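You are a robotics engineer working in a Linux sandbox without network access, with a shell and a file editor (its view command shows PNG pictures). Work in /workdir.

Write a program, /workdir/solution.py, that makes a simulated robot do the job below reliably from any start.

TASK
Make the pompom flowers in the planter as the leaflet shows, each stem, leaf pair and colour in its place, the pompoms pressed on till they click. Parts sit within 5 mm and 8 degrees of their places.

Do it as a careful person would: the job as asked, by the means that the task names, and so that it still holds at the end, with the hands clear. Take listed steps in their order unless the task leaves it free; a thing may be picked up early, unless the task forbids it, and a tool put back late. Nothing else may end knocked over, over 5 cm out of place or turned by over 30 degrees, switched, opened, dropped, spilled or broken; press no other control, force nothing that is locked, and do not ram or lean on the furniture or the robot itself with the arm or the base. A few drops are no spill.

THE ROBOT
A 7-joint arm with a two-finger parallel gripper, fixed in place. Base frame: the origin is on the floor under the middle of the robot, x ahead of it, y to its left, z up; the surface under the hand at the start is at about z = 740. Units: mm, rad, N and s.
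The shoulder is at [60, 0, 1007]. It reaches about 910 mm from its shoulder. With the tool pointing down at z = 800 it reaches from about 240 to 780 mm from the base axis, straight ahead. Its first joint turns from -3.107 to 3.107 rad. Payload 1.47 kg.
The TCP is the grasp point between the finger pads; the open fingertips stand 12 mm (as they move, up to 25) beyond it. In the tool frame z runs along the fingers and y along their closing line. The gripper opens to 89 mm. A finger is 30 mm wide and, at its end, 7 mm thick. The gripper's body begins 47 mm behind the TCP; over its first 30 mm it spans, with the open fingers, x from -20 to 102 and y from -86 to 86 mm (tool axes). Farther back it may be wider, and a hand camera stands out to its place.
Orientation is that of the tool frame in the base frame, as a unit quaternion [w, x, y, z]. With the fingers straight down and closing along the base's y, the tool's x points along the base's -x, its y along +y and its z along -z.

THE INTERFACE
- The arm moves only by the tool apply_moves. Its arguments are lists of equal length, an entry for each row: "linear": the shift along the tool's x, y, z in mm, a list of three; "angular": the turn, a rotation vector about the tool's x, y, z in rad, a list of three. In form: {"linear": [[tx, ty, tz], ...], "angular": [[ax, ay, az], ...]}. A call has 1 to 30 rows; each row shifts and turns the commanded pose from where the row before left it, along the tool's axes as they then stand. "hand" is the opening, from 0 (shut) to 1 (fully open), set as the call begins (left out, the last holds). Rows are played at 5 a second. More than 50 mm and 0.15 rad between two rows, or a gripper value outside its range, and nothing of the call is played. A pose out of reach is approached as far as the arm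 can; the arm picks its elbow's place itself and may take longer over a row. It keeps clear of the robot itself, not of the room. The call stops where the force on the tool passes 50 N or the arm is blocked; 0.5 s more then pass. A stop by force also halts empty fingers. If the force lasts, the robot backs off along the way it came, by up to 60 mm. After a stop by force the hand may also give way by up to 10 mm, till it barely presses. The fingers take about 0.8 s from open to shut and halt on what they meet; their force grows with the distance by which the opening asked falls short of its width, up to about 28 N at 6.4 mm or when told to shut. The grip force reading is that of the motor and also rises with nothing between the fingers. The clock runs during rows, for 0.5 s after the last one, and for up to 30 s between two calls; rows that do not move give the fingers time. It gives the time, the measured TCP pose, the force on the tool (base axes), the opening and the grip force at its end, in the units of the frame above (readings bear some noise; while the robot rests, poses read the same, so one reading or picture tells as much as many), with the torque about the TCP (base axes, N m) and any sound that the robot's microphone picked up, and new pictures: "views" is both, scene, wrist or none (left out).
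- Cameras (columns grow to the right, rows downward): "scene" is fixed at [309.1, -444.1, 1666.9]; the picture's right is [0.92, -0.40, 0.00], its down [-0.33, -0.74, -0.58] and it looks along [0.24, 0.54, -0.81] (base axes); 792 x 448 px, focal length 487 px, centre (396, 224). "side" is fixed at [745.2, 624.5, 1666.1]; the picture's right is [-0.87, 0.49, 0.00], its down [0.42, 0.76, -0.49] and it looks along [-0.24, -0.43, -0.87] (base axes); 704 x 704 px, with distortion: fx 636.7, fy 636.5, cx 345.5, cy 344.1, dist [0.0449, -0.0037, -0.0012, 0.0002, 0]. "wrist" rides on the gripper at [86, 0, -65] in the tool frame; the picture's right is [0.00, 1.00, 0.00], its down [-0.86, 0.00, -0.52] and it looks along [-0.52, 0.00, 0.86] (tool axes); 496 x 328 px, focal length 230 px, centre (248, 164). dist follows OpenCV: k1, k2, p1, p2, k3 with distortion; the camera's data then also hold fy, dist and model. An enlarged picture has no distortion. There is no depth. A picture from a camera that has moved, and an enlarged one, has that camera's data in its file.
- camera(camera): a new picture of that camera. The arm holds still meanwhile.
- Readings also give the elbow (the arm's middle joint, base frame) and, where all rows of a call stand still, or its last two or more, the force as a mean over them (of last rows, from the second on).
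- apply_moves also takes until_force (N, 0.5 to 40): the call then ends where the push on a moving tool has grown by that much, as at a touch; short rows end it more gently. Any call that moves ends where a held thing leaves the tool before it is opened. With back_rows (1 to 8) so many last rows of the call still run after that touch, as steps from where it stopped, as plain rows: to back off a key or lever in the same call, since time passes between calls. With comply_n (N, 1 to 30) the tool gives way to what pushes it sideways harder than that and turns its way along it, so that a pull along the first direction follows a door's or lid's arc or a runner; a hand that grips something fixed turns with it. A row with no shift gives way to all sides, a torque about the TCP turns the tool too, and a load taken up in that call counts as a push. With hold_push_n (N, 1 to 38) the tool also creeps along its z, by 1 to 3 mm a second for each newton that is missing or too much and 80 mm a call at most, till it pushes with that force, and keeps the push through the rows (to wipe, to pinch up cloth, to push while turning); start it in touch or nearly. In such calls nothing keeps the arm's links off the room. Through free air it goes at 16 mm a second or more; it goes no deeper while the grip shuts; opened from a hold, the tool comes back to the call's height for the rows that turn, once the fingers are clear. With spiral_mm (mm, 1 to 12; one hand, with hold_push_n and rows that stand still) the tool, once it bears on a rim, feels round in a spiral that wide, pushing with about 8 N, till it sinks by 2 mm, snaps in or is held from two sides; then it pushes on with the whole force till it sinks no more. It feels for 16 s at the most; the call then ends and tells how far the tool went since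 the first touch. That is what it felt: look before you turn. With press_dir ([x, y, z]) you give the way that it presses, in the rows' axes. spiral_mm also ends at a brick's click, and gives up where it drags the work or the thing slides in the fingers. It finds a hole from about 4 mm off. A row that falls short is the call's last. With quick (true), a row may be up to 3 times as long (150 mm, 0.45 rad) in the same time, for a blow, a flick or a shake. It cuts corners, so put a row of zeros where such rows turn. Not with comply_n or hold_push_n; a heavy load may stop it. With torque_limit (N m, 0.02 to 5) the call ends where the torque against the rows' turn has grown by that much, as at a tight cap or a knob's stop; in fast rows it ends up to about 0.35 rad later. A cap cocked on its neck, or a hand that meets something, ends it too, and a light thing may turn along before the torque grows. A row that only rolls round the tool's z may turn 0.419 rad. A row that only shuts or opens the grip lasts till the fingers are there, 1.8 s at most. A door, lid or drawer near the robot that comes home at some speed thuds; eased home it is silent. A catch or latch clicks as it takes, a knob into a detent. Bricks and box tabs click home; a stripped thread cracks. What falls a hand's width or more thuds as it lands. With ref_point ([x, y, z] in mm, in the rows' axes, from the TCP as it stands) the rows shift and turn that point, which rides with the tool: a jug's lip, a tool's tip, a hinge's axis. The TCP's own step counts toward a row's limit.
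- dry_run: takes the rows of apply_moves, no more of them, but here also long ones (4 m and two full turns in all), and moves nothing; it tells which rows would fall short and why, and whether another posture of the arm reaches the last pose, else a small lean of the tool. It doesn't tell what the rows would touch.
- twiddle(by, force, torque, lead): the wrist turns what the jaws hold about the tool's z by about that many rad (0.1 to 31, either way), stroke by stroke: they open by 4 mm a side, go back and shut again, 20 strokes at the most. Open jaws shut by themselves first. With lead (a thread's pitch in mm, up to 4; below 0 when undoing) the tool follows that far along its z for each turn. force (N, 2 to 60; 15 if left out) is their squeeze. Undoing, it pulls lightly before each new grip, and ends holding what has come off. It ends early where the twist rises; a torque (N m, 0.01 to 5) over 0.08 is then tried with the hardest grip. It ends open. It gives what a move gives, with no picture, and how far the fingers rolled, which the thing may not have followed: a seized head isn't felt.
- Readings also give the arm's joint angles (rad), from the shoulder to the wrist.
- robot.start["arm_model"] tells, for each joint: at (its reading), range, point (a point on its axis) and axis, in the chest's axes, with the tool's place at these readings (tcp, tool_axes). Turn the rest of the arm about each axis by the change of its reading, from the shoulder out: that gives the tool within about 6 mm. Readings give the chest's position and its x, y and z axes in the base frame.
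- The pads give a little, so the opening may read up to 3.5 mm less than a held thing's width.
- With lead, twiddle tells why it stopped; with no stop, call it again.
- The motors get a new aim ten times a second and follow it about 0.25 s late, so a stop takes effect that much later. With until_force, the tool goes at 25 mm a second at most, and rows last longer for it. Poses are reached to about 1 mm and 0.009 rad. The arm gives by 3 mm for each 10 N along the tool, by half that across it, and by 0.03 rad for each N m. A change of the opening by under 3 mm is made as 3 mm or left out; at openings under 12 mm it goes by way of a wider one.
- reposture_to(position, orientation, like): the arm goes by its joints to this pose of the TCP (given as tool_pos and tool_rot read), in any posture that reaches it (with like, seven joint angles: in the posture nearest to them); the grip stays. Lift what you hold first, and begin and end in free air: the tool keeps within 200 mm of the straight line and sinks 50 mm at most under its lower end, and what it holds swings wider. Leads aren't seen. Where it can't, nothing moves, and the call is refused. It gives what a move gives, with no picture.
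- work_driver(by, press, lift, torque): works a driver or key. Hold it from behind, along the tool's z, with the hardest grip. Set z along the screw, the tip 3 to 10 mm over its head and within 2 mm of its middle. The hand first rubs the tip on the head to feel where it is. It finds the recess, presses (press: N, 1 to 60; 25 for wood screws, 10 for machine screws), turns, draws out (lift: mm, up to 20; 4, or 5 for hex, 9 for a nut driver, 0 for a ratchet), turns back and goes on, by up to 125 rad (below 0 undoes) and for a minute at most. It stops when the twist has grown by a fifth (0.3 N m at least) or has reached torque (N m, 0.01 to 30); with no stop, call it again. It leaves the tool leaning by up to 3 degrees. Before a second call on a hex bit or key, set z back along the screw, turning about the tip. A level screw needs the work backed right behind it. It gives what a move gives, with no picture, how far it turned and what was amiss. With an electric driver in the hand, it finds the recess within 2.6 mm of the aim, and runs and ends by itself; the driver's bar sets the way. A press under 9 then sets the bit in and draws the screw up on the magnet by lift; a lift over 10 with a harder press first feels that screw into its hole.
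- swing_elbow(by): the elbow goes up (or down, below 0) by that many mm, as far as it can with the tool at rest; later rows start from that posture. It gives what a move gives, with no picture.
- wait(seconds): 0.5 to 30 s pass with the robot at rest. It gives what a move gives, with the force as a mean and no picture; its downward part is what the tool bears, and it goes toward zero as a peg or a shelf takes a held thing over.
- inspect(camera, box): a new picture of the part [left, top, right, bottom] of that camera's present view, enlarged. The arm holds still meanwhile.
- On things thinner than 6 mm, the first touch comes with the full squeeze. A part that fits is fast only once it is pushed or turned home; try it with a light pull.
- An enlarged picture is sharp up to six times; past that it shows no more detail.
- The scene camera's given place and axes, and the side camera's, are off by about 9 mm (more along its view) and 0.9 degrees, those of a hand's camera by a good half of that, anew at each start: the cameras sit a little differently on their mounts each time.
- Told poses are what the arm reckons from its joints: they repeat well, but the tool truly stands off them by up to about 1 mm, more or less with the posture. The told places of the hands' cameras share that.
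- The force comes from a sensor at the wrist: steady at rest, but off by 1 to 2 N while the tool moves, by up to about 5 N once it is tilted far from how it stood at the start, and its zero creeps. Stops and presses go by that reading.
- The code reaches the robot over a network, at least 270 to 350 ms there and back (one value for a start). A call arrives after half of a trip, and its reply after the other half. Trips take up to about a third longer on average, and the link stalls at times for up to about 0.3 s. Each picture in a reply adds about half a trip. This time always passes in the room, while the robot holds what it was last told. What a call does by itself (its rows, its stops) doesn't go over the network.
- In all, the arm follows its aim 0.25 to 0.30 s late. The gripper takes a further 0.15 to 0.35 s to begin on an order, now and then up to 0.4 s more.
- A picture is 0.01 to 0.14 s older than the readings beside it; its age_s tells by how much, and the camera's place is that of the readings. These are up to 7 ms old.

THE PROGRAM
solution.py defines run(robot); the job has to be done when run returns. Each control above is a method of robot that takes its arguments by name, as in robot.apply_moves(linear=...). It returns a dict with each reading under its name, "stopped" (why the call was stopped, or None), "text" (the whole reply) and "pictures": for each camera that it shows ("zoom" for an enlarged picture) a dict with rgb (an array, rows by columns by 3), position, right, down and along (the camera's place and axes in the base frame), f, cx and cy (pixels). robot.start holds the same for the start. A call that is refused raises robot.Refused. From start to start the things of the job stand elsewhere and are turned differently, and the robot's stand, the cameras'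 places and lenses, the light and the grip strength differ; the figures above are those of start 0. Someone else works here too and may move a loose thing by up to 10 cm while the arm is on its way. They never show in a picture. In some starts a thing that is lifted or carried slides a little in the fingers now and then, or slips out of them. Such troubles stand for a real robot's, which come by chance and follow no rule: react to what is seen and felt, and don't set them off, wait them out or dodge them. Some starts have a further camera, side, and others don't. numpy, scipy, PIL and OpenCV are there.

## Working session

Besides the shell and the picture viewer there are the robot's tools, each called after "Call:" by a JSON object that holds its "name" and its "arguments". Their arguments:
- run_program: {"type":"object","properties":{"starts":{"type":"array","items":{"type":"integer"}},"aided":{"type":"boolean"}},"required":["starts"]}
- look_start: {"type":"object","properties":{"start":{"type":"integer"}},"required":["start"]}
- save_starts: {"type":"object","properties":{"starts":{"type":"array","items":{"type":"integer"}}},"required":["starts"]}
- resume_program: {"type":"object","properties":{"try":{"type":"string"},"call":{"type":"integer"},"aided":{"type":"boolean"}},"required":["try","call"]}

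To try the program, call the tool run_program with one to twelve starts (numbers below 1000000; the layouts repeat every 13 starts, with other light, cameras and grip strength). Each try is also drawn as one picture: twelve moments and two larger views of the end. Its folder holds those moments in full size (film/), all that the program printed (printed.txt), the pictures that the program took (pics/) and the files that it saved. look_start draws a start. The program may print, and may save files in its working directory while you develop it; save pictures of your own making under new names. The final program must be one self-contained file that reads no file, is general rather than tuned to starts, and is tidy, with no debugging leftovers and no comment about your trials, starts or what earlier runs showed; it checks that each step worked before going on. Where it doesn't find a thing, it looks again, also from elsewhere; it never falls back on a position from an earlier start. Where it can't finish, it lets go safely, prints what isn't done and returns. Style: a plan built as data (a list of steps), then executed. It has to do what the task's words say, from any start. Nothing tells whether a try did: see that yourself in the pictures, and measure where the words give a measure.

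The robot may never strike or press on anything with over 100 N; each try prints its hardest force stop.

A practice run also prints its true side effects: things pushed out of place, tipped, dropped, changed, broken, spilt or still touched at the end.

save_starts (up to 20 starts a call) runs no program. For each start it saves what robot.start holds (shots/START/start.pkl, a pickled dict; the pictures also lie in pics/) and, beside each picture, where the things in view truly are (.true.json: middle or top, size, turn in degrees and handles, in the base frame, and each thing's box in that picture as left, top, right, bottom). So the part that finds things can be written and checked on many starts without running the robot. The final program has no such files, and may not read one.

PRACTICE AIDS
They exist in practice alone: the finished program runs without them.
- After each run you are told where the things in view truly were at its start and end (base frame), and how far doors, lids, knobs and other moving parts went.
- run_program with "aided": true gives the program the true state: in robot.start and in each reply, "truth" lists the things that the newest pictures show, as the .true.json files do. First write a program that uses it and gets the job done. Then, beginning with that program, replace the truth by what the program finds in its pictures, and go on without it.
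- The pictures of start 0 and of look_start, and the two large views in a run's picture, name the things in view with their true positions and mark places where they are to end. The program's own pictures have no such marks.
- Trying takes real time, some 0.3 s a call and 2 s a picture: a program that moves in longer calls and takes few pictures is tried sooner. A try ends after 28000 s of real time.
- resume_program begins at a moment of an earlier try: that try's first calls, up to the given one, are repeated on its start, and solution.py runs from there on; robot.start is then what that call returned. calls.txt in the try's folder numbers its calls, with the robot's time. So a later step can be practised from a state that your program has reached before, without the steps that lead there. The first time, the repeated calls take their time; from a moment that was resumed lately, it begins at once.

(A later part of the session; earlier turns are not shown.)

```bash
cd /workdir && cat src/p5_finding.py
```

```text
# ---------------------------------------------------------------- finding the large things

CELL = 5.0
CELLS = np.stack(np.meshgrid(np.arange(150, 1150, CELL), np.arange(-950, 950, CELL), [0], indexing="ij"), -1)[:, :, 0]
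ON_THE_TABLE = np.array([1, 1, 1e-3, 1e-5, 1e-5, 0.01]) * 15     # trust: a shift and a turn about z


def top_down(sights, z):
    """For each sight, its mask as seen on the cells at a height, and the weight to give it."""
    cells = CELLS + z * UP
    values = np.array([sample(mask, view.project(cells)) for view, mask in sights])
    return values, np.array([view.shows(cells) * view.scale(cells) ** 2 for view, _ in sights])


def mean_map(sights, z):
    values, weights = top_down(sights, z)
    return ((values * weights).sum(0) + 0.005) / (weights.sum(0) + 0.01)


def best_rectangle(chart, half, yaws, z, sides=((0, 0),), where=True):
    """Where on the chart a rectangle stands out most from the strip round it, and by how much.
    With sides (ways along its x and y), it must stand out from the strip's part on each of them."""
    span = np.ceil((np.hypot(*half) + 20) / CELL) * CELL
    offsets = np.stack(np.meshgrid(*[np.arange(-span, span + 1, CELL)] * 2, [0], indexing="ij"), -1)[:, :, 0]
    within_reach = (CELLS[..., 0] > 300) & (norm(CELLS) < 1050) & where
    best = (-np.inf, None)
    for yaw in yaws:
        R = turn(yaw * UP)
        gap = Solid(pose(R), (*half, 1e3)).distance(offsets)
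        strips = [(gap > 4) & (gap < 20) & (offsets @ R[:, :2] @ side > -30) for side in sides]
        patterns = [np.float32((gap < -3) / (gap < -3).sum() - strip / strip.sum()) for strip in strips]
        scores = np.min([cv2.filter2D(np.float32(chart), -1, pattern) for pattern in patterns], 0) * within_reach
        cell = np.unravel_index(scores.argmax(), scores.shape)
        best = max(best, (scores[cell], pose(R, CELLS[cell] + z * UP)), key=lambda b: b[0])
    return best


def fit_large(kind, sights, T, reach=14.0):
    return fit_shape(sights, kind.pieces, T, reach, ON_THE_TABLE, spacing=6, band=2)


def white_sight(view, palette):
    """The view, blind where parts cover things, and its white mask."""
    parts = ndimage.binary_dilation(palette.green(view) + palette.vivid(view) > 0, iterations=2)
    return replace(view, blind=np.maximum(view.blind, parts)), palette.white(view)


def find_planter(views, palette, walls, last=None):
    """The planter's pose: where a white rectangle stands out, or about where it last stood."""
    sights, top = [white_sight(view, palette) for view in views], TABLE + PLANTER_HEIGHT
    in_the_room = np.all([wall.distance(CELLS + top * UP) > 60 for wall in walls], axis=0)
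    score, T = best_rectangle(mean_map(sights, top), (155, 41), np.arange(0, 180, 3) * DEG, top, [(0, 1), (0, -1)],
                              in_the_room)
    fit = fit_large(PLANTER, sights, T)
    fits = [fit] if score > 0.2 and fit.share > (0.3 if score > 0.3 else 0.6) else []
    if last is not None and (fit := fit_large(PLANTER, sights, last)).share > 0.45:
        fits.append(fit)
    if not fits:
        raise Trouble("the planter isn't seen")
    return max(fits, key=lambda fit: fit.quality).pose


def peg_contrast(board, view, wood):
    """How much lighter than round about the picture is where the board has its pegs."""
    ring = heading(np.arange(12) * 30 * DEG)
    contrasts = [0.0]
    for x, y in PEGS[board.kind.name]:
        spots = apply(board.pose, np.vstack([3.5 * ring + 13 * UP, 16 * ring + 6 * UP]) + [x, y, 0])
        pixels = view.project(spots)
        wooden = sample(wood, pixels) > 0.5
        if view.shows(spots).all() and wooden[:12].mean() > 0.7 and wooden[12:].mean() > 0.4:
            light = np.log(sample(view.smooth, pixels).mean(-1) + 4)
            contrasts.append(np.clip(np.median(light[:12]) - np.median(light[12:][wooden[12:]]), -0.05, 0.3))
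    return np.mean(contrasts)


def spot_boards(views, palette):
    """The poses of the wooden boards, each up to a half turn."""
    sights = [(view, (1 + palette.wood(view) - palette.table(view)) / 2) for view in views]
    chart, poses = mean_map(sights, TABLE + 6), []
    for _ in BOARDS:
        score, T = best_rectangle(chart, (105, 145), np.arange(0, 180, 3) * DEG, TABLE)
        if score > 0.45:
            poses.append(T)
            chart[Thing(BOARDS[0], T).distance(CELLS + TABLE * UP) < 5] = 0.2
    return poses


def make_out_board(views, palette, T):
    """Which board lies at about T, and which way round: its pegs tell, in the first view."""
    sights = [(view, palette.wood(view)) for view in views]
    T = fit_large(BOARDS[0], sights, T).pose
    choices = [Thing(kind, T @ pose(turn(yaw * UP))) for kind in BOARDS for yaw in (0, np.pi)]
    return max(choices, key=lambda board: peg_contrast(board, *sights[0]))


def chart_table(views, palette):
    """The cells that some picture shows as bare table."""
    values, weights = top_down([(view, palette.table(view)) for view in views], TABLE)
    bare = ndimage.binary_opening(((values > 0.9) & (weights > 0)).any(0), iterations=2)
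    labels, _ = ndimage.label(bare)
    return bare & (np.bincount(labels.ravel())[labels] > 400)


def find_leaflet(views, palette, bare):
    chart = np.where(bare, 0, mean_map([(view, palette.white(view)) for view in views], TABLE))
    score, T = best_rectangle(chart, (60, 210), np.arange(-60, 61, 2) * DEG, TABLE, sides=[(-1, 0)])
    return [Thing(LEAFLET, T @ pose(p=[-60, 0, 0]))] if score > 0.45 else []


def find_walls(bare):
    """Walls are taken to stand along the table's far edge and its two ends."""
    middle, size, angle = cv2.minAreaRect(CELLS[bare][:, :2].astype(np.float32))
    walls = []
    for k in range(4):
        R = turn((angle + 90 * k) * DEG * UP)
        if R[0, 0] > -0.7:
            walls.append(Solid(pose(R, np.r_[middle, TABLE] + (size[k % 2] / 2 + 200) * R[:, 0]), (200, 2000, 2000)))
    return walls


# ---------------------------------------------------------------- the planter's holes

def find_hole(view, palette, place, reach):
    """The pixel of the middle of the dark hole nearest to a place on the planter, or None."""
    scale, pixel = view.scale(place), view.project(place)
    span = (reach + 2 * HOLE_RADIUS) * scale
    fine = max(1.0, 5 / scale)
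    offsets = np.stack(np.meshgrid(*[np.arange(-span, span, 1 / fine)] * 2), -1)
    light = sample(view.rgb.mean(-1).astype(np.float32), pixel + offsets)
    dark = (light < 0.62 * np.percentile(light, 70)) & (sample(palette.green(view), pixel + offsets) < 0.5)
    labels, count = ndimage.label(ndimage.binary_fill_holes(ndimage.binary_opening(dark, iterations=2)))
    area = np.pi * (HOLE_RADIUS * scale * fine) ** 2 * -view.ray(pixel)[2]
    found = []
    for label in range(1, count + 1):
        blob = labels == label
        if 0.55 * area < blob.sum() < 1.5 * area and blob[1:-1, 1:-1].sum() == blob.sum():
            middle = offsets[blob].mean(0)
            if norm(offsets[blob] - middle).max() < 1.35 * HOLE_RADIUS * scale:
                found.append(pixel + middle)
    found = [spot for spot in found if view.shows(view.at_height(spot, place[2]), 0.9 * HOLE_RADIUS * scale)]
    return min(found, key=lambda spot: norm(spot - pixel), default=None)


def hole_rim(planter, hole):
    """Where a hole (-2 to 2) turns dark, just under its chamfer."""
    return apply(planter, [HOLE_PITCH * hole, 0, -0.8])


def calibrate(views, palette, planter):
    """The camera's true pose in its told one and the planter's pose, from the holes in the views."""
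    seen = [(view, hole, find_hole(view, palette, hole_rim(planter, hole), 20))
            for view in views for hole in range(-2, 3)]
    seen = [sighting for sighting in seen if sighting[2] is not None]
    if len(seen) < 14:
        raise Trouble("too few of the planter's holes are seen")

    def poses(x):
        return pose(turn(x[3:6]), x[:3]), nudged(planter, np.r_[x[6:9], 0, 0, x[9]])

    def misses(x):
        correction, place = poses(x)
        rows = [x[:9] / [40, 40, 80, 0.06, 0.06, 0.06, 100, 100, 0.1]]
        for view, hole, pixel in seen:
            rim, true = hole_rim(place, hole), replace(view, pose=view.told @ correction)
            rows.append((true.project(rim) - pixel) / true.scale(rim))
        return np.concatenate(rows)

    sizes = [1, 1, 1, 0.005, 0.005, 0.005, 1, 1, 1, 0.01]
    result = least_squares(misses, np.zeros(10), x_scale=sizes, loss="soft_l1", f_scale=0.3)
    if np.median(np.abs(result.fun)) > 0.5:
        raise Trouble("the planter's holes don't agree between the pictures")
    return poses(result.x)


# ---------------------------------------------------------------- finding pompoms

def fit_part(part, views, palette, reach, trust=(20, 20, 20, 1, 1, 1), **options):
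    """Fits a part's outline to the views, beginning at its pose. A pompom's outline is fuzzy and
    shows no turn; that of a lying stem is blurred by its shine."""
    if part.kind in POMPOMS:
        masks, trust = map(palette.vivid, views), (*trust[:3], 1e-5, 1e-5, 1e-5)
        options.update(spacing=2.5, band=1.2)
    else:
        masks = map(palette.green, views)
        options.update(band=1.2 if part.kind in STEMS and part.tilt > 30 * DEG else 0.5)
    return fit_shape(list(zip(views, masks)), part.kind.pieces, part.pose, reach, trust, **options)


def disc(view, centre, radius):
    return view.blot(np.array([[*centre, radius]])) > 0


def spot_pompoms(view, palette, height):
    """Kind and rough middle of each pompom in one picture, were it at about that height."""
    vivid = palette.vivid(view)
    if view.blind is not None:
        vivid = vivid * (view.blind < 0.5)
    whole = ndimage.binary_fill_holes(ndimage.binary_closing(np.pad(vivid, 3), iterations=2))[3:-3, 3:-3]
    depth = ndimage.distance_transform_edt(np.pad(whole, 1))[1:-1, 1:-1]
    spots = []
    while depth.max() > 3:
        pixel = np.array(np.unravel_index(depth.argmax(), depth.shape)[::-1])
        radius, middle = depth.max(), view.at_height(pixel, height)
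        cv2.circle(depth, tuple(int(v) for v in pixel), int(1.5 * radius), 0, -1)
        if 0.6 < radius / view.scale(middle) / FLUFF_RADIUS < 1.6:
            face = disc(view, middle, 0.8 * radius / view.scale(middle)) & (vivid > 0)
            if face.any():
                spots.append((palette.pompom_of(view.rgb[face].mean(0)), middle, radius))
    return spots


def find_pompoms(views, palette, height, blockers):
    """The pompoms that at least two of the views show, as if they stood upright."""
    spots = [(view, *spot) for view in views for spot in spot_pompoms(view, palette, height)]
    found = []
    for kind in POMPOMS:
        rays = [(view.place, unit(middle - view.place)) for view, seen, middle, _ in spots if seen is kind]
        fits = []
        for (a, along_a), (b, along_b) in combinations(rays, 2):
            (s, t), *_ = np.linalg.lstsq(np.array([along_a, -along_b]).T, b - a, rcond=None)
            ends = np.array([a + s * along_a, b + t * along_b])
            if norm(ends[0] - ends[1]) < 14 and TABLE + 8 < ends[0, 2] < SKY:
                guess = Thing(kind, pose(p=ends.mean(0) - kind.middle))
                fits.append(fit_part(guess, views, palette, 8, blockers=blockers))
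        best = max(fits, key=lambda fit: fit.share, default=None)
        if best and best.share > 0.55:
            found.append(Thing(kind, best.pose))
    return found


@cache
def socket_poses():
    """Poses about a pompom's middle whose z points each way that its socket might."""
    return pose([axes_along(way) for way in globe(9000)])


def find_socket(view, palette, centre):
    """The way a pompom's socket points, if the picture shows its wooden bead amid the tufts; else None."""
    tint = palette.tint(cv2.GaussianBlur(view.smooth, (0, 0), 0.25 * view.scale(centre)))
    own = np.median(tint[disc(view, centre, POMPOM_RADIUS)], axis=0)
    wooden = np.float32(np.clip(1 - norm(tint - BEAD_TINT) / norm(own - BEAD_TINT), 0, 1) * (1 - palette.green(view)))
    poses = shifted(socket_poses(), centre)
    poses = poses[angle_between(poses[:, :3, 2], view.place - apply(poses, 20 * UP)) < 78.5 * DEG]
    bead, tufts = (sample(wooden, view.project(apply(poses, lathe([ring])))) for ring in ((5.0, 20.0), (9.5, 19.5)))
    scores, ways = np.percentile(bead, 25, axis=1) - np.median(tufts, axis=1), poses[:, :3, 2]
    if scores.max() < 0.5:
        return None
    return unit((np.maximum(0, scores - 0.7 * scores.max()) * (ways @ ways[scores.argmax()] > 0.97)) @ ways)


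# ---------------------------------------------------------------- finding stems and leaves

VOXEL = 3.0


def carve(sights, middle, radius, blockers):
    """The points round middle that are green in two sights, and green or hidden in the others."""
    span = np.arange(-radius, radius, VOXEL)
    points = grid(middle[0] + span, middle[1] + span, np.arange(TABLE + 1.5, SKY - 30, VOXEL), 0)[:, :3]
    green = np.array([sample(mask, view.project(points)) > 0.3 for view, mask in sights])
    points, green = points[green.sum(0) > 1], green[:, green.sum(0) > 1]
    hidden = np.array([view.hidden(points, blockers) for view, _ in sights])
    green &= ~hidden & np.array([view.shows(points) for view, _ in sights])
    return points[(green.sum(0) > 1) & (green | hidden).all(0)]


def longest_run(cloud, random):
    """The ends of the straight stretch that holds most of the cloud, and which points it holds."""
    best = np.zeros(len(cloud), bool)
    for a, b in cloud[random.integers(len(cloud), size=(150, 2))]:
        if 15 < norm(b - a) < 160:
            along = (cloud - a) @ unit(b - a)
            near = norm(cloud - a - np.outer(along, unit(b - a))) < 9
            order = np.sort(along[near])
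            breaks = order[:-1][np.diff(order) > 9] + 1
            held = near & (np.searchsorted(breaks, along) == np.searchsorted(breaks, 0))
            best = held if held.sum() > best.sum() else best
    if best.sum() < 3:
        return cloud[:2], np.ones(len(cloud), bool)
    middle = cloud[best].mean(0)
    axis = np.linalg.svd(cloud[best] - middle, full_matrices=False)[2][0]
    along = (cloud[best] - middle) @ (axis := axis * np.sign(axis[2] + 1e-9))
    return middle + np.outer([along.min(), along.max()], axis), best


def footings(floor):
    """The heights on which a stem may stand where the surface is that high: on it, or in a hole of it."""
    return np.unique([floor, np.clip(floor - HOLE_DEPTH, min(floor, TABLE + 6), floor)])


def guesses(ends, floor):
    """Kinds and poses of the green parts that might stretch between two ends, the lower one first."""
    axis, length = unit(ends[1] - ends[0]), norm(ends[1] - ends[0])
    if axis[2] > 0.9:
        feet = ends[1] - np.outer((ends[1, 2] - footings(floor(ends.mean(0)))) / axis[2], axis)
        return [(kind, pose(swing(UP, axis), foot)) for kind, foot in product(STEMS, feet)
                if abs(norm(ends[1] - foot) - kind.length) < 17]
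    found = [(kind, pose(swing(UP, way), ends.mean(0) - kind.length / 2 * way))
             for kind in STEMS if -14 < kind.length - length < 22 for way in (axis, -axis)]
    if 28 < length < 110:
        across = unit(np.cross(UP, axis))
        slides = [0] if 52 < length < 76 else [length / 2 - 32, 32 - length / 2]
        for slide, roll in product(slides, np.arange(0, 360, 45) * DEG):
            R = np.array([axis, across, np.cross(axis, across)]).T @ turn(roll * X)
            found.append((LEAF, pose(R, ends.mean(0) + slide * axis - R @ LEAF.middle)))
    return found


def settled(part, floor):
    """A part that is about at the floor's height rests on it. If about upright, a leaf pair stands
    exactly so; a stem may lean in its hole."""
    foot, axis = part.pose[:3, 3], part.pose[:3, 2]
    if part.kind is LEAF and part.tilt < 7 * DEG and abs(foot[2] - floor(foot)) < 3:
        return Thing(LEAF, pose(swing(axis, UP) @ part.pose[:3, :3], [*part.centre[:2], floor(foot)]))
    if part.kind in STEMS and part.tilt < 10 * DEG:
        return Thing(part.kind, shifted(part.pose, min(footings(floor(part.centre)) - foot[2], key=abs) * axis))
    gap = (part.points[:, 2] - floor(part.points)).min()
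    axes = axes_along(axis) if part.kind in STEMS else part.pose[:3, :3]
    return Thing(part.kind, pose(axes, foot - gap * UP * (-4 < gap < (5 if part.kind in STEMS else 2))))


def find_greens(views, palette, middle, radius, known, blockers, floor):
    """The stems and leaf pairs round middle, other than the known ones."""
    sights = [(view, palette.green(view)) for view in views]
    cloud, random, found = carve(sights, middle, radius, blockers), np.random.default_rng(0), []
    for thing in known:
        cloud = cloud[thing.distance(cloud) > 7]
    while len(cloud) > 25:
        ends, held = longest_run(cloud, random)
        if held.sum() < 25:
            break
        rough = [(kind, fit_shape(sights, kind.pieces, T, spacing=3, band=0.8, rounds=6))
                 for kind, T in guesses(ends, floor)]
        fits = []
        for kind, first in sorted(rough, key=lambda guess: -guess[1].share)[:2]:
            fit = fit_part(Thing(kind, first.pose), views, palette, 2.5, blockers=blockers)
            if fit.share > 0.55 and (kind in STEMS or apply(fit.pose, kind.points)[:, 2].min() > TABLE - 2.5):
                thing = settled(Thing(kind, fit.pose), floor)
                fits.append((first.share + fit.share - abs(thing.pose[2, 3] - fit.pose[2, 3]) / 25, thing))
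        if fits:
            thing = max(fits, key=lambda fit: fit[0])[1]
            near = thing.distance(cloud) < 7
            if (near & held).sum() > 15:
                found.append(thing)
                held = near
        cloud = cloud[~held]
    return found
```

```bash
cd /workdir && cat src/p6_scene.py
```

```text
# ---------------------------------------------------------------- keeping track of the table

TABLE_TOP = block((1500, 1500, 100), [600, 0, TABLE - 100])
UP_TO_THE_SKY = block((1500, 1500, 100), [600, 0, SKY - 115])


class Scene:
    """What stands where, as last seen."""

    def __init__(self):
        self.planter = None     # its pose
        self.boards, self.leaflet, self.walls = [], [], []
        self.bare = None        # the cells that are bare table
        self.loose = []
        self.planted = {}       # step: the pose of its part in the planter's frame
        self.stale = True       # things may be anywhere

    def planter_moved(self, seen_at):
        return norm(apply(seen_at, PLANTER.points) - apply(self.planter, PLANTER.points)).max() > 4

    def planted_part(self, step):
        return Thing(step.kind, self.planter @ self.planted[step])

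    def planted_parts(self):
        return [self.planted_part(step) for step in self.planted]

    def parts(self, but=None):
        """All the parts that aren't in the hand, but for one."""
        return [part for part in self.loose + self.planted_parts()
                if but is None or part.kind is not but.kind or norm(part.centre - but.centre) > 12]

    def flower(self, hole):
        """The steps whose parts are planted at a hole, from the stem up."""
        return [step for step in PLAN if step.hole == hole and step in self.planted]

    def supports(self):
        return [TABLE_TOP] + [board.solids[0] for board in self.boards]

    def blocks(self):
        """The planter and the rail that holds the stems."""
        rails = [board.solids[1] for board in self.boards if board.kind is BOARDS[0]]
        return rails + ([] if self.planter is None else Thing(PLANTER, self.planter).solids)

    def large(self):
        """The solids that may hide a part."""
        return self.blocks() + [solid for thing in self.leaflet for solid in thing.solids]

    def floor(self, points):
        """The height of the surface under each point."""
        heights = []
        for solid in self.supports()[1:] + self.blocks():
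            top = solid.corners[:, 2].max()
            over = (solid.distance(points * [1, 1, 0] + top * UP) < 1) & (points[..., 2] > top - 8)
            heights.append(np.where(over, top, TABLE))
        return np.max(heights, axis=0)

    def standing(self, without=None):
        """Every solid that stands on the supports, but for one part's."""
        pegs = [solid for board in self.boards for solid in board.solids[-2 * len(PEGS[board.kind.name]):]]
        return self.walls + self.large() + pegs + [solid for part in self.parts(without) for solid in part.solids]

    def solids(self):
        return self.supports() + self.standing()

    def free_spots(self, near):
        """A few places of bare table with room round them, the best first."""
        inland = CELL * ndimage.distance_transform_edt(ndimage.binary_fill_holes(np.pad(self.bare, 1)))[1:-1, 1:-1]
        bare = ndimage.binary_erosion(self.bare, iterations=6) & (inland > 55)
        spots = (CELLS + TABLE * UP)[bare][::3]
        solids = self.standing() + self.supports()[1:]
        room = np.min([solid.distance(spots + 10 * UP) for solid in solids] + [inland[bare][::3]], axis=0)
        cost = (np.maximum(0, 150 - room) / 50) ** 2 + ((norm(spots - [60, 0, TABLE]) - 480) / 90) ** 2
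        cost += norm(spots - near) / 400 + 100 * (room < 50)
        chosen = []
        while len(chosen) < 5 and cost.min() < 100:
            chosen.append(spots[cost.argmin()])
            cost[norm(spots - chosen[-1]) < 70] = np.inf
        return chosen


class Finder:
    """Looks over the table and keeps the scene up to date."""

    # Where the camera goes along y for a survey, and which side of the hand it is on.
    STATIONS = ((110, -1), (-390, -1), (-170, 1), (330, 1), (560, 1), (-600, -1))

    def __init__(self, eye, scene):
        self.eye, self.arm, self.scene = eye, eye.arm, scene
        self.palette = None
        self.surveys = 0

    def anything(self):
        """What to keep clear of when parts may stand anywhere."""
        return self.scene.solids() + [UP_TO_THE_SKY]

    def from_the_sky(self, point, radius, directions):
        """A close-up taken with the whole hand higher than anything on the table."""
        overhang = max(25, self.arm.load[:, 2].max(initial=0))
        height = max(SKY + 75 + overhang - point[2], 3 * radius, 160)
        places = point + directions * height / directions[:, 2:]
        blockers = [solid for solid in self.scene.large() if solid.distance(point) > 0.9 * min(radius, 30)]
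        return self.eye.look(point, radius, places, blockers=blockers, solids=self.anything())

    def all_round(self, point, radius):
        """Up to three close-ups from directions as well spread as the room allows, out of those
        that show the ground there."""
        directions, views = from_above(np.arange(0, 360, 30) * DEG, np.array([50, 63, 78]) * DEG), []
        rays = np.r_[point[:2], self.scene.floor(point) + 8] + np.multiply.outer(np.arange(0, 300, 10), directions)
        clear = np.all([solid.distance(rays) > 0 for solid in self.scene.large()], axis=(0, 1))
        directions = directions[clear] if clear.sum() > 8 else directions
        while len(views) < 3:
            used = np.array([unit(view.place - point) for view in views]).reshape(-1, 1, 3)
            apart = angle_between(directions, used).min(0, initial=np.pi)
            aside = np.abs(directions @ unit(np.cross(*used[:, 0]))) > 0.35 if len(views) == 2 else True
            choices = ((apart > 32 * DEG) & aside, apart > 32 * DEG, apart > 20 * DEG, apart > 12 * DEG)
            looks = (self.from_the_sky(point, radius, directions[choice]) for choice in choices if choice.any())
            if (view := next(filter(None, looks), None)) is None:
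                break
            views.append(view)
        return views

    def sweep(self):
        """Wide pictures of the whole table; each sweep takes them from other places.
        After the first, enlarged ones are added, which show a stem that lies far off."""
        scene, views, details = self.scene, [], []
        x = (520, 430, 580)[self.surveys % 3]
        self.surveys += 1
        for y, side in self.STATIONS:
            target = pose(hand_down(side * np.pi / 2), [x, y - 86 * side, SKY + 110])
            postures, good = self.arm.kinematics.inverse(target)
            if good[0] and self.arm.gaps(target, postures, solids=self.anything())[0] > 50:
                self.arm.travel(target)
                if self.arm.opening < FULL_OPEN - 5:
                    self.arm.jaws(FULL_OPEN)
                views.append(self.eye.picture())
                details += self.eye.quarters() if scene.planter is not None else []
            if len(views) == 4 and not scene.walls:
                self.palette = Palette(views)
                self.chart(views)
        return views, details

    def chart(self, views):
        scene = self.scene
        scene.bare = chart_table(views, self.palette)
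        scene.walls = find_walls(scene.bare)
        scene.leaflet = find_leaflet(views, self.palette, scene.bare) or scene.leaflet

    def calibrate(self, planter):
        """Finds how the camera truly sits on the hand, and gives the planter's exact pose."""
        views = []
        for way, (elevation, height) in zip(range(0, 360, 45), cycle([(55 * DEG, 260), (70 * DEG, 400)])):
            ways = azimuth(planter[:3, 0]) + (way + np.array([-15, 0, 15])) * DEG
            places = planter[:3, 3] + from_above(ways, elevation) * height / np.sin(elevation)
            target = self.eye.viewpoint(planter[:3, 3], 90, places, self.scene.large(), self.anything())
            if target is not None:
                self.arm.travel(target)
                views.append(self.eye.close_up([hole_rim(planter, -2), hole_rim(planter, 2)], 30))
        self.eye.correction, planter = calibrate(views, self.palette, planter)
        return planter

    def survey(self):
        """Finds everything anew."""
        scene = self.scene
        scene.stale = True
        views, details = self.sweep()
        planter = find_planter(views, self.palette, scene.walls, scene.planter)
        if scene.planter is None:
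            planter = self.calibrate(planter)
            views = [replace(view, pose=view.told @ self.eye.correction) for view in views]
        self.note_planter(planter)
        self.chart(views)
        scene.boards = []
        for T in spot_boards(views, self.palette):
            top = self.from_the_sky(T[:3, 3], 120, from_above(np.arange(0, 360, 45) * DEG, [75 * DEG, 88 * DEG]))
            scene.boards.append(make_out_board([top] * (top is not None) + views, self.palette, T))
        self.check_row()
        pending = [step for step in PLAN if step not in scene.planted]
        if pending and self.surveys > 1:
            self.inspect_closely(pending[0])    # a part that got away may have fallen into its place
        self.take_stock(views + details)
        scene.stale = False

    def note_planter(self, planter):
        """The row counts from the robot's left, and keeps its sense if the planter is moved."""
        sense = -Y if self.scene.planter is None else self.scene.planter[:3, 0]
        planter = planter @ pose(turn(np.pi * UP * (planter[:3, 0] @ sense < 0)))
        if self.scene.planter is None or self.scene.planter_moved(planter):
            self.scene.planter = planter

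    def planter_in_place(self, view):
        sights = [white_sight(view, self.palette)]
        return fit_shape(sights, PLANTER.pieces, self.scene.planter, 4, ON_THE_TABLE / 20, spacing=6, band=2).share > 0.7

    def find_planter_again(self):
        """Looks for the planter round where it stood. The hand may be holding a part."""
        scene, views = self.scene, []
        for way in (90, 270):
            directions = from_above((way + np.array([-60, -30, 0, 30, 60])) * DEG, [65 * DEG, 80 * DEG])
            if self.from_the_sky(scene.planter[:3, 3], 100, directions):
                views.append(self.eye.picture())
        self.note_planter(find_planter(views or [self.eye.picture()], self.palette, scene.walls, scene.planter))

    def refit(self, part, views, reach, trust, **options):
        """Fits a part to the views. Its outline doesn't show behind other things, or before its like."""
        others = self.scene.parts(but=part)
        alike = [other for other in others if (other.kind in POMPOMS) == (part.kind in POMPOMS)]
        blockers = self.scene.large() + [solid for other in others for solid in other.solids]
        views = [view.without(alike, 2) for view in views]
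        return fit_part(part, views, self.palette, reach, trust, blockers=blockers, **options)

    def inspect(self, step, views):
        """Notes how the step's part sits at its place, if the views show it there."""
        scene, kind = self.scene, step.kind
        place = scene.planter @ step.place
        trust = (1.5, 1.5, 1.5, 0.03, 0.03, 1e-5) if kind in STEMS else (2.5, 2.5, 2, 0.04, 0.04, 0.2)
        fits = []
        for yaw in (0, 20, -20, 40, -40, 60, -60, 80, -80) if kind is LEAF else (0,):
            guess = Thing(kind, place @ pose(turn(yaw * DEG * UP)))
            fit = self.refit(guess, views, 5, trust, frame=pose(p=place[:3, 3]))
            if fit.share > 0.55 and norm(Thing(kind, fit.pose).centre - guess.centre) < 8:
                fits.append(fit)
                if fit.share > 0.75:
                    break
        if fits:
            scene.planted[step] = inv(scene.planter) @ max(fits, key=lambda fit: fit.share).pose
        return bool(fits)

    def inspect_closely(self, step):
        centre = apply(self.scene.planter @ step.place, step.kind.middle)
        return self.inspect(step, self.all_round(centre, step.kind.radius + 15))

    def check_row(self):
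        """Looks how all that was planted sits, and forgets what isn't there. What carries a part is there."""
        scene = self.scene
        if not scene.planted:
            return
        views = self.all_round(scene.planter[:3, 3] + 60 * UP, 150)
        if views and not self.planter_in_place(views[-1]):
            self.find_planter_again()
        for step in [step for step in reversed(PLAN) if step in scene.planted]:
            carries = step is not scene.flower(step.hole)[-1]
            if not (carries and step.kind in STEMS or self.inspect(step, views) or self.inspect_closely(step) or carries):
                del scene.planted[step]

    def on_the_table(self, view, point):
        scene = self.scene
        return (point[0] > 170 and not view.hidden(point[None], scene.walls)[0]
                and not any(view.hidden(point[None] + 4 * UP, thing.solids)[0] for thing in scene.leaflet))

    def take_stock(self, views):
        """Notes the loose parts that the wide views show, and looks closely at every green one."""
        scene = self.scene
        scene.loose = []
        for kind in set(POMPOMS) - {step.kind for step in scene.planted}:
            spots = [(radius * -view.ray(view.project(middle))[2], middle) for view in views
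                     for seen, middle, radius in spot_pompoms(view, self.palette, TABLE + 24)
                     if seen is kind and self.on_the_table(view, middle)]
            if spots:
                scene.loose.append(Thing(kind, pose(p=max(spots, key=lambda spot: spot[0])[1] - kind.middle), 15))
        tried = []
        for end in (0, 1):
            for _ in range(10):
                spots = [patch[end] for view in views for patch in self.green_patches(view)]
                spots = [spot for spot in spots if all(norm(spot - other) > 30 for other in tried)]
                if not spots:
                    break
                tried.append(min(spots, key=lambda spot: norm(spot - self.arm.pose[:3, 3])))
                self.examine(np.mean([spot for spot in spots if norm(spot - tried[-1]) < 75], 0) + 55 * UP, 125)

    def green_patches(self, view):
        """For each green patch that no known part accounts for, its place on the table if it stands
        and if it lies."""
        labels, count = ndimage.label(self.palette.green(view) > view.without(self.scene.parts(), 7).blind)
        patches = []
        for label in range(1, count + 1):
            points = view.at_height(np.argwhere(labels == label)[:, ::-1], TABLE + 15)
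            foot = points[norm(points - view.place).argmin()]
            if len(points) > 90 * view.scale(foot) ** 2 > 15 and self.on_the_table(view, foot):
                patches.append((foot, points.mean(0)))
        return patches

    def examine(self, point, radius):
        """Looks closely at what lies round a point and notes it. Gives the parts and the views."""
        scene, views = self.scene, self.all_round(point, radius)
        if len(views) < 2:
            return [], views

        def covered(part):
            corners = Solid(part.pose @ pose(p=part.kind.middle), np.ptp(part.kind.points, axis=0) / 2, 3).corners
            return np.abs(corners - point)[:, :2].max() < radius + 20 and all(v.shows(corners).all() for v in views)

        blockers = scene.large()
        found = find_greens(views, self.palette, point, radius + 20, scene.planted_parts(), blockers, scene.floor)
        found += find_pompoms(views, self.palette, point[2], blockers)
        planted = {step.kind for step in scene.planted if step.kind in POMPOMS}
        found = [part for part in found if covered(part) and part.kind not in planted]

        def superseded(old):
            return covered(old) or any(norm(old.centre - new.centre) < 15 or old.kind is new.kind in POMPOMS
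                                       for new in found)

        scene.loose = [old for old in scene.loose if not superseded(old)] + found
        return found, views

    def locate(self, kind):
        """A loose part of that kind, freshly and closely seen. If it isn't where it was noted,
        other things may have been moved too."""
        scene = self.scene
        for _ in range(4):
            surveyed = scene.stale
            if surveyed:
                self.survey()
            known = [part for part in scene.loose if part.kind is kind]
            if known:
                guess = min(known, key=self.handiness)
                found, views = self.examine(guess.centre, kind.radius + (30 if kind in STEMS else 40))
                found = [part for part in found if part.kind is kind]
                part = min(found, key=lambda part: norm(part.centre - guess.centre), default=None)
                if part and (surveyed or norm(part.centre - guess.centre) < guess.doubt):
                    if kind in POMPOMS:
                        self.orient(part, views)
                    return part
            scene.stale = True
        raise Trouble(f"no {kind.name} is found")

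    def handiness(self, part):
        """Lower for a part that stands upright, near the robot and near the hand; lowest for one
        that is in the way on the planter."""
        astray = self.scene.floor(part.centre) > TABLE + PLANTER_HEIGHT - 5
        return 150 * min(part.tilt, 1) + norm(part.centre) / 3 + norm(part.centre - self.arm.pose[:3, 3]) - 1e3 * astray

    def orient(self, pompom, views):
        """Turns the pompom's pose to where its socket is, looking also from low down if need be.
        A socket that isn't seen is taken to be underneath."""
        scene, centre = self.scene, pompom.centre
        sockets = [socket for view in views if (socket := find_socket(view, self.palette, centre)) is not None]
        ways, blockers = np.arange(0, 360, 15) * DEG, scene.standing(without=pompom)
        unseen = np.full(len(ways), np.pi)
        for apart, elevation in product((80 * DEG, 50 * DEG), (17 * DEG, 25 * DEG)):
            while not sockets and unseen.max() > apart:
                directions = from_above(ways[unseen > apart], elevation)
                places = np.vstack([centre + distance * directions for distance in (190, 280)])
                view = self.eye.look(centre, 27, places, blockers=blockers)
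                if view is None:
                    break
                unseen = np.minimum(unseen, np.abs(wrap(ways - azimuth(view.place - centre))))
                sockets += [socket] if (socket := find_socket(view, self.palette, centre)) is not None else []
        if sockets:
            R = axes_along(-unit(np.sum(sockets, axis=0)))
            pompom.pose = pose(R, centre - R @ pompom.kind.middle)
```

```bash
cd /workdir && cat src/p7_planning.py src/p8_hand.py
```

```text
# ---------------------------------------------------------------- choosing grips

@dataclass
class Grip:
    hold: np.ndarray    # the part's pose in the tool frame
    width: float
    cost: float
    firm: bool = True   # good enough to mount the part with
    opening: float = 0.0    # with which the fingers come and go


def pinches(contact, closing, width, angles, spots, firm=True):
    """Grips that close along an axis through a point of a part. The fingers come from the part's z
    (or y, if that is the axis), turned about the axis by an angle. spots: where on the pads the
    point may lie (how far behind their tips and beside their middle), with a cost for each."""
    straight = unit(closing[2] * closing - UP) if abs(closing[2]) < 0.9 else Y
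    grips = []
    for angle, (depth, aside, cost) in product(angles, spots):
        z = turn(angle * DEG * closing) @ straight
        R = np.array([np.cross(closing, z), closing, z]).T
        for offset in {aside, -aside}:
            tool = pose(R, contact - R @ [offset, 0, fingertip(width) - depth])
            grips.append(Grip(inv(tool), width, cost, firm))
    return grips


@cache
def grips_of(kind):
    """What lies flat on the table is taken with the pads' corners, so that the hand can lean."""
    all_round, grips = range(-180, 180, 15), []
    if kind in STEMS:
        for closing, down in product(heading(np.arange(0, 360, 20) * DEG), (24, 37, 50)):
            if kind.length - down > kind.shoulder + 19:
                contact, high = (kind.length - down) * UP, (50 - down) / 50
                grips += pinches(contact, closing, 8.0, (-60, -45, -30, -20, -10, 0, 10, 20, 30, 45, 60),
                                 [(17, 0, high), (9, 0, high + 0.8)])
                grips += pinches(contact, closing, 8.0, (-60, -45, -30, 30, 45, 60), [(6, 10, 1.5), (3, 12, 2)])
        for closing, height in product(heading(np.arange(0, 360, 20) * DEG), np.linspace(5, kind.length - 18, 7)):
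            width = 9.8 if height < kind.shoulder + 12 else 8.0
            grips += pinches(height * UP, closing, width, (-90, 90), [(3, 0, 1)], firm=False)
            grips += pinches(height * UP, closing, width, (-120, -60, 60, 120), [(3, 12, 1.5)], firm=False)
    elif kind is LEAF:
        for side in (1, -1):
            grips += pinches(7 * UP, side * Y, 16.8, all_round,
                             [(depth, aside, (5 - depth) / 4 + 0.5 * (aside == 0))
                              for depth, aside in product((5, 3, 1), (0, 7))])
            grips += pinches(19.6 * UP, side * X, 67.3, all_round,
                             [(12, 0, 1), (7, 0, 1.4), (7, 7, 1.6), (5, 10, 2), (3, 12, 3)], firm=False)
            for slant, width in ((45, 19.8), (90, 14.0), (135, 19.8)):
                grips += pinches(7 * UP, turn(slant * DEG * X) @ Y * side, width, all_round,
                                 [(6, 0, 1), (3, 0, 1.8)], firm=False)
    else:
        for closing in heading(np.arange(0, 360, 15) * DEG):
            grips += pinches(kind.middle, closing, 40.5, all_round, [(d, 0, (17 - d) / 12) for d in (17, 13, 9, 6)])
    return grips


def awkwardness(tools):
    """A cost for leaning the hand; infinite where it leans too far."""
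    lean = np.arctan2(tools[..., 2, 0], -tools[..., 2, 2])
    roll = np.abs(tools[..., 2, 1])
    fine = (lean > -47 * DEG) & (lean < 66 * DEG) & (roll < 0.35)
    return np.where(fine, (lean / np.where(lean > 0, 0.8, 0.6)) ** 2 + (roll / 0.15) ** 2, np.inf)


def restlessness(kind, R):
    """A cost for laying a part on the table with these axes: low if it will stand upright, higher
    if it will lie so that it can be stood up next."""
    tilt = np.arccos(np.clip(R[..., 2, 2], -1, 1))
    if kind in STEMS:
        return 4 * np.abs(tilt - np.pi / 2)
    if kind is LEAF:
        on_its_side = (np.abs(R[..., 2, 0]) < 0.25) & (tilt < 105 * DEG)
        return np.where(tilt < 32 * DEG, (tilt / 0.25) ** 2, np.where(on_its_side, 9, 4 + 6 * np.maximum(tilt, 1.5)))
    return np.where(tilt < 20 * DEG, (tilt / 0.25) ** 2, 7 + 3 * np.maximum(tilt, 1.4))


class Planner:
    """Finds grips that let the hand both take a part and bring it to where it is wanted."""

    def __init__(self, arm, scene):
        self.arm, self.scene = arm, scene

    def crowding(self, tools, width, opening, rise, without=None):
        """A cost for coming straight down by rise to each of the tool poses and working the fingers
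        there; infinite where the arm doesn't reach or something is in the way."""
        arm, costs = self.arm, np.full(len(tools), np.inf)
        standing = self.scene.standing(without)
        balls = np.vstack([finger_balls(width), finger_balls((width + opening) / 2), hand_balls(opening)])
        ground = clearance(tools, balls, self.scene.supports(), 2)
        index = np.flatnonzero(ground > 0.2)
        gaps = 3 + 2.5 * ground[index]
        for height in np.linspace(0, rise, 4):
            if len(index):
                gaps = np.minimum(gaps, clearance(shifted(tools[index], height * UP), balls, standing, 8))
                index, gaps = index[gaps > 1.5], gaps[gaps > 1.5]
        if len(index):
            postures, good = arm.kinematics.inverse(tools[index])
            good &= arm.kinematics.inverse(shifted(tools[index], rise * UP), postures)[1]
            good &= arm.forearm_gaps(postures, standing + [TABLE_TOP]) > 10
            costs[index[good]] = (3 * (1 - gaps / 8) ** 2 + 0.05 * postures[:, 6] ** 2)[good]
        return costs

    def picks(self, part, rise):
        """The grips with which the hand can take the part where it lies, with what that costs."""
        grips, found = grips_of(part.kind), []
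        for width in {grip.width for grip in grips}:
            group = [grip for grip in grips if grip.width == width]
            holds = inv(np.array([grip.hold for grip in group]))
            costs = awkwardness(part.pose @ holds) + [grip.cost for grip in group]
            index = np.flatnonzero(np.isfinite(costs))
            if len(index):
                index = index[clearance(holds[index], body_balls(width), part.kind.solids, 3) > 1]
            if not len(index):
                continue
            spares = np.array([17.0, 9.0])
            options = [self.crowding(part.pose @ holds[index], width, width + spare, rise, part) for spare in spares]
            options[1] += 1
            for i, spare, cost in zip(index, spares[np.argmin(options, axis=0)], np.min(options, axis=0)):
                if np.isfinite(cost):
                    found.append(replace(group[i], cost=costs[i] + cost, opening=width + spare))
        return found

    def best_place(self, grip, tools, costs, rise):
        """Of the tool poses for letting go, the cheapest that the hand can take, and its cost."""
        costs = costs + awkwardness(tools)
        order, best = np.argsort(costs)[:np.isfinite(costs).sum()], (np.inf, None)
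        for batch in np.array_split(order, len(order) // 60 + 1):
            if not len(batch) or costs[batch[0]] + 0.3 >= best[0]:
                break
            totals = costs[batch] + self.crowding(tools[batch], grip.width, grip.width + 14, rise)
            best = min(best, (totals.min(), tools[batch[totals.argmin()]]), key=lambda b: b[0])
        return best

    def choose(self, picks, places, rise):
        """The pick that, with the best of the places it allows, costs least. None if there is none."""
        bounds = []
        for grip in picks:
            tools, costs = places(grip)
            bounds.append(grip.cost + (costs + awkwardness(tools)).min())
        best = (np.inf, None)
        for tries, i in enumerate(np.argsort(bounds)):
            if bounds[i] + 0.5 >= best[0] or tries > (25 if best[1] else 120):
                break
            cost = picks[i].cost + self.best_place(picks[i], *places(picks[i]), rise)[0]
            best = min(best, (cost, picks[i]), key=lambda b: b[0])
        return best[1]

    def table_places(self, kind, near):
        """A function that gives, for a grip, tool poses that lay the part on free table, and their costs."""
        spots = np.array(self.scene.free_spots(near)).reshape(-1, 3)
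        if not len(spots):
            raise Trouble("no free place on the table")
        leant = hand_down(0, np.outer(np.arange(-45, 61, 7.5) * -DEG, Y))
        spins = pose(turn(np.outer(np.arange(0, 360, 30) * DEG, UP)), spots[:, None]).reshape(-1, 4, 4)
        spot_nos = np.repeat(np.arange(len(spots)), 12 * len(leant))
        # What is left lying is next taken by a hand that leans over from beyond its top.
        next_grips = spins @ pose(hand_down(np.pi, 52 * DEG * Y), [0.3 * kind.length, 0, 25])
        next_costs = np.minimum(self.crowding(next_grips, 8, 25, RISE), 6).reshape(-1, 12)

        def places(grip):
            axes = leant @ grip.hold[:3, :3]
            origins = -axes @ kind.middle * [1, 1, 0] - (axes[:, 2] @ kind.points.T).min(1)[:, None] * UP
            tools = pose(axes, origins) @ inv(grip.hold)
            balls = hand_balls(grip.width)
            lift = np.maximum(0, 1.5 - (apply(tools, balls[:, :3])[..., 2] - balls[:, 3]).min(1))
            costs = restlessness(kind, axes) + np.where(lift < 12, lift / 2, np.inf)
            tools = (spins[:, None] @ shifted(tools, lift[:, None] * UP)).reshape(-1, 4, 4)
            tops = (tools @ grip.hold)[:, :2, 2]
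            later = norm(tops) * next_costs[spot_nos, np.round(azimuth(tops) / (30 * DEG)).astype(int)]
            along_the_arm = np.sum(tops * unit(tools[:, :2, 3]), 1)
            return tools, np.tile(costs, len(spins)) + 0.25 * spot_nos + later + 2 * along_the_arm ** 2

        return places

    def ways_out(self, part):
        """The shifts that would bring a hemmed-in part more room, the best first."""
        standing, found = self.scene.standing(without=part), []
        for way, length in product(heading(np.arange(0, 360, 30) * DEG), (30, 60)):
            poses = pose(part.pose[:3, :3], part.pose[:3, 3] + np.outer(np.r_[np.linspace(0, length, 7), 160], way))
            gaps = clearance(shifted(poses[:-1], 2 * UP), part.kind.balls, standing + self.scene.supports(), 2)
            room = clearance(poses[-2:], part.kind.balls, standing, 60)
            if gaps.min() > gaps[0] - 1.5:
                found.append((room[0] + 0.2 * room[1], length * way))
        return [shift for _, shift in sorted(found, key=lambda option: -option[0])]

    def drag(self, part):
        """A tool pose with the shut fingertips just behind a part, or else on it, and the shift
        with which they draw it into the open."""
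        leant = hand_down(0, np.outer(np.arange(-45, 61, 15) * -DEG, Y))
        axes = (turn(np.outer(np.arange(0, 360, 15) * DEG, UP))[:, None] @ leant).reshape(-1, 3, 3)
        corners = fingertip(0) * axes[:, :, 2] - 14 * np.sign(axes[:, 2:, 0].round(3)) * axes[:, :, 0]
        balls = carried(part.pose, part.kind.balls[2::5] if part.kind in STEMS else part.kind.balls[:1])
        tops = balls[:, :3] + balls[:, 3:] * UP
        for shift, behind in product(self.ways_out(part)[:8], (10, 0)):
            spots = tops - behind * (unit(shift) + 0.7 * UP)
            tools = pose(axes, spots[:, None] - corners).reshape(-1, 4, 4)
            costs = awkwardness(tools) + np.repeat(norm(tops - part.centre) / 40, len(axes))
            for moved in (0 * shift, shift):
                index = np.flatnonzero(np.isfinite(costs))
                costs[index] += self.crowding(shifted(tools[index], moved), 0, 0, RISE, part)
            if np.isfinite(costs).any():
                return tools[costs.argmin()], shift
        raise Trouble(f"the {part.kind.name} can't be taken where it lies")


# ---------------------------------------------------------------- taking parts and laying them down

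RISE = 50.0     # the hand comes to a part, and leaves it, straight up and down by this much


class Hand:
    """Takes parts, watches how they sit in the fingers, and lays them down."""

    def __init__(self, finder, planner):
        self.finder, self.planner = finder, planner
        self.arm, self.eye, self.scene = finder.arm, finder.eye, finder.scene
        self.kind = self.grip = None
        self.felt = None    # the hold as it follows from touches, without the last picture's say

    @property
    def load(self):
        return Thing(self.kind, self.arm.pose @ self.grip.hold)

    @property
    def empty(self):
        return self.kind is None or not -7 < self.arm.opening - self.grip.width < 4

    def note_hold(self, T):
        """Notes that the load is now at the pose T."""
        self.grip = replace(self.grip, hold=inv(self.arm.pose) @ T)
        self.arm.load = carried(self.grip.hold, self.kind.balls)

    def sighted(self, part, view):
        """The part as a picture shows it just before it is gripped."""
        fit = self.finder.refit(part, [view], 4, (2, 2, 0.3, 0.005, 0.005, 0.03))
        if fit.length < 40:
            return part
        seen = Thing(part.kind, fit.pose)
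        if fit.share < 0.45 or norm(seen.centre - part.centre) > 5:
            raise Trouble(f"the {part.kind.name} isn't where it was")
        return seen

    def from_overhead(self, part, axes):
        """A pompom is placed best by a steep picture, taken with the hand turned as for the grip."""
        direction = from_above(azimuth(axes[:, 0]), 76 * DEG)
        for distance in (160, 220, 280) if part.kind in POMPOMS else ():
            if view := self.eye.look(part.centre, 25, part.centre + distance * direction, axes=axes[None]):
                return self.sighted(part, view)
        return None

    def close_on(self, part, grip):
        """Brings the open fingers round a part and shuts them on it."""
        arm, axes = self.arm, (part.pose @ inv(grip.hold))[:3, :3]
        arm.jaws(grip.opening)
        overhead = self.from_overhead(part, axes)
        part = overhead or part
        arm.travel(shifted(part.pose @ inv(grip.hold), RISE * UP))
        seen = self.sighted(part, self.eye.close_up(part.points, 12))
        part = overhead if overhead and norm(seen.centre - overhead.centre) < 2.5 else seen
        goal = (part.pose @ inv(grip.hold))[:3, 3]
        arm.ease(np.zeros(3), goal - 2 * UP)
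        if norm(arm.pose[:3, 3] - goal) > 3:
            raise Trouble(f"something is in the way of the {part.kind.name}")
        if not -7 < arm.jaws(0) - grip.width < 4:
            raise Trouble(f"the fingers missed the {part.kind.name}")
        return part

    def take(self, part, grip):
        part = self.close_on(part, grip)
        self.kind, self.grip = part.kind, grip
        self.note_hold(part.pose)
        self.felt = self.grip.hold
        self.scene.loose = [other for other in self.scene.loose if norm(other.centre - part.centre) > 8]
        if stopped := self.arm.shift(RISE * UP, 5, until_force=25)["stopped"]:
            raise Trouble(f"the {part.kind.name} doesn't come up: {stopped}")

    def gauge(self, view):
        """Corrects the hold by a picture of the load, which may have slid between the pads."""
        arm = self.arm
        view = replace(view, blind=view.blot(carried(arm.pose, balls_in_view(arm.opening) + [0, 0, 0, 1])))
        across = unit(np.cross(arm.pose[:3, 1], UP))
        frame = pose(np.array([across, np.cross(UP, across), UP]).T, apply(arm.pose, [0, 0, 10]))

        def fit_from(T, trust):
            return self.finder.refit(Thing(self.kind, T), [view], 3, trust, frame=frame)

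        felt = arm.pose @ self.felt
        fit = fit_from(felt, (0.3 if self.kind in POMPOMS else 0.7, 1.5, 1, 0.01, 0.03, 0.02))
        if fit.quality < 0.6:
            slides = [x * across + z * UP for x, z in product(np.arange(-20, 21, 5), repeat=2) if np.hypot(x, z) < 23]
            fits = [fit_from(shifted(felt, slide), (4, 1.5, 4, 0.02, 0.15, 0.05)) for slide in slides]
            slid = max(fits, key=lambda fit: fit.quality - norm((fit.pose - felt)[:3, 3]) / 200)
            if slid.quality > fit.quality + 0.2:
                fit, self.felt = slid, inv(arm.pose) @ slid.pose
        if self.empty or fit.share < 0.5:
            raise Trouble(f"the {self.kind.name} isn't seen in the fingers")
        self.note_hold(fit.pose)

    def let_go(self, rise):
        """Opens the fingers and draws straight up."""
        arm = self.arm
        arm.jaws(arm.opening + 14)
        self.kind, arm.load = None, NO_LOAD
        if stopped := arm.shift(rise * UP, 5, until_force=6)["stopped"]:
            raise Trouble("the hand doesn't come free: " + stopped)

    def lay_down(self):
        """Lays the load on free table, upright if the grip allows."""
        arm, kind = self.arm, self.kind
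        places = self.planner.table_places(kind, self.load.centre)
        _, tool = self.planner.best_place(self.grip, *places(self.grip), RISE)
        if tool is None:
            raise Trouble(f"no place is found for the {kind.name}")
        arm.travel(shifted(tool, 15 * UP))
        if self.empty:
            raise Trouble(f"the {kind.name} slipped out of the fingers")
        arm.shift(-20 * UP, 1.5, until_force=3)
        self.scene.loose.append(replace(self.load, doubt=np.inf))
        self.let_go(RISE)

    def drag(self, part):
        """Draws a part that leaves no room for the fingers into the open, with their shut tips."""
        arm = self.arm
        tool, shift = self.planner.drag(part)
        arm.jaws(0)
        arm.travel(shifted(tool, 25 * UP))
        arm.shift(-28 * UP, 1.5, until_force=3)
        arm.shift(shift, 2.5, hold_push_n=3, press_dir=(-arm.pose[2, :3]).tolist(), until_force=10)
        arm.shift(RISE * UP, 5, until_force=6)
        part.pose, part.doubt = shifted(part.pose, 0.7 * shift), np.inf

    def rearrange(self, part, picks):
        """Lays a part down so that it is handier. A ball can be taken any way round, if need be."""
        places = self.planner.table_places(part.kind, part.centre)
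        grip = self.planner.choose(picks, places, RISE)
        if grip is None and part.kind in POMPOMS and part.tilt > 0.01:
            part.pose = pose(p=part.centre - part.kind.middle)
            self.rearrange(part, self.planner.picks(part, RISE))
        elif grip is None:
            self.drag(part)
        else:
            self.take(part, grip)
            self.lay_down()

    def free(self):
        """Draws the hand up out of the way, lays down what it holds, and opens it."""
        arm = self.arm
        if self.empty:
            self.kind, arm.load = None, NO_LOAD
            arm.jaws(arm.opening + 14)
        arm.shift(np.clip(SKY - arm.lowest(arm.pose), 0, 110) * UP, 5, until_force=10)
        if self.kind:
            self.lay_down()
        arm.shift(np.clip(SKY - arm.lowest(arm.pose), 0, 250) * UP, until_force=10)
        arm.jaws(FULL_OPEN)
```

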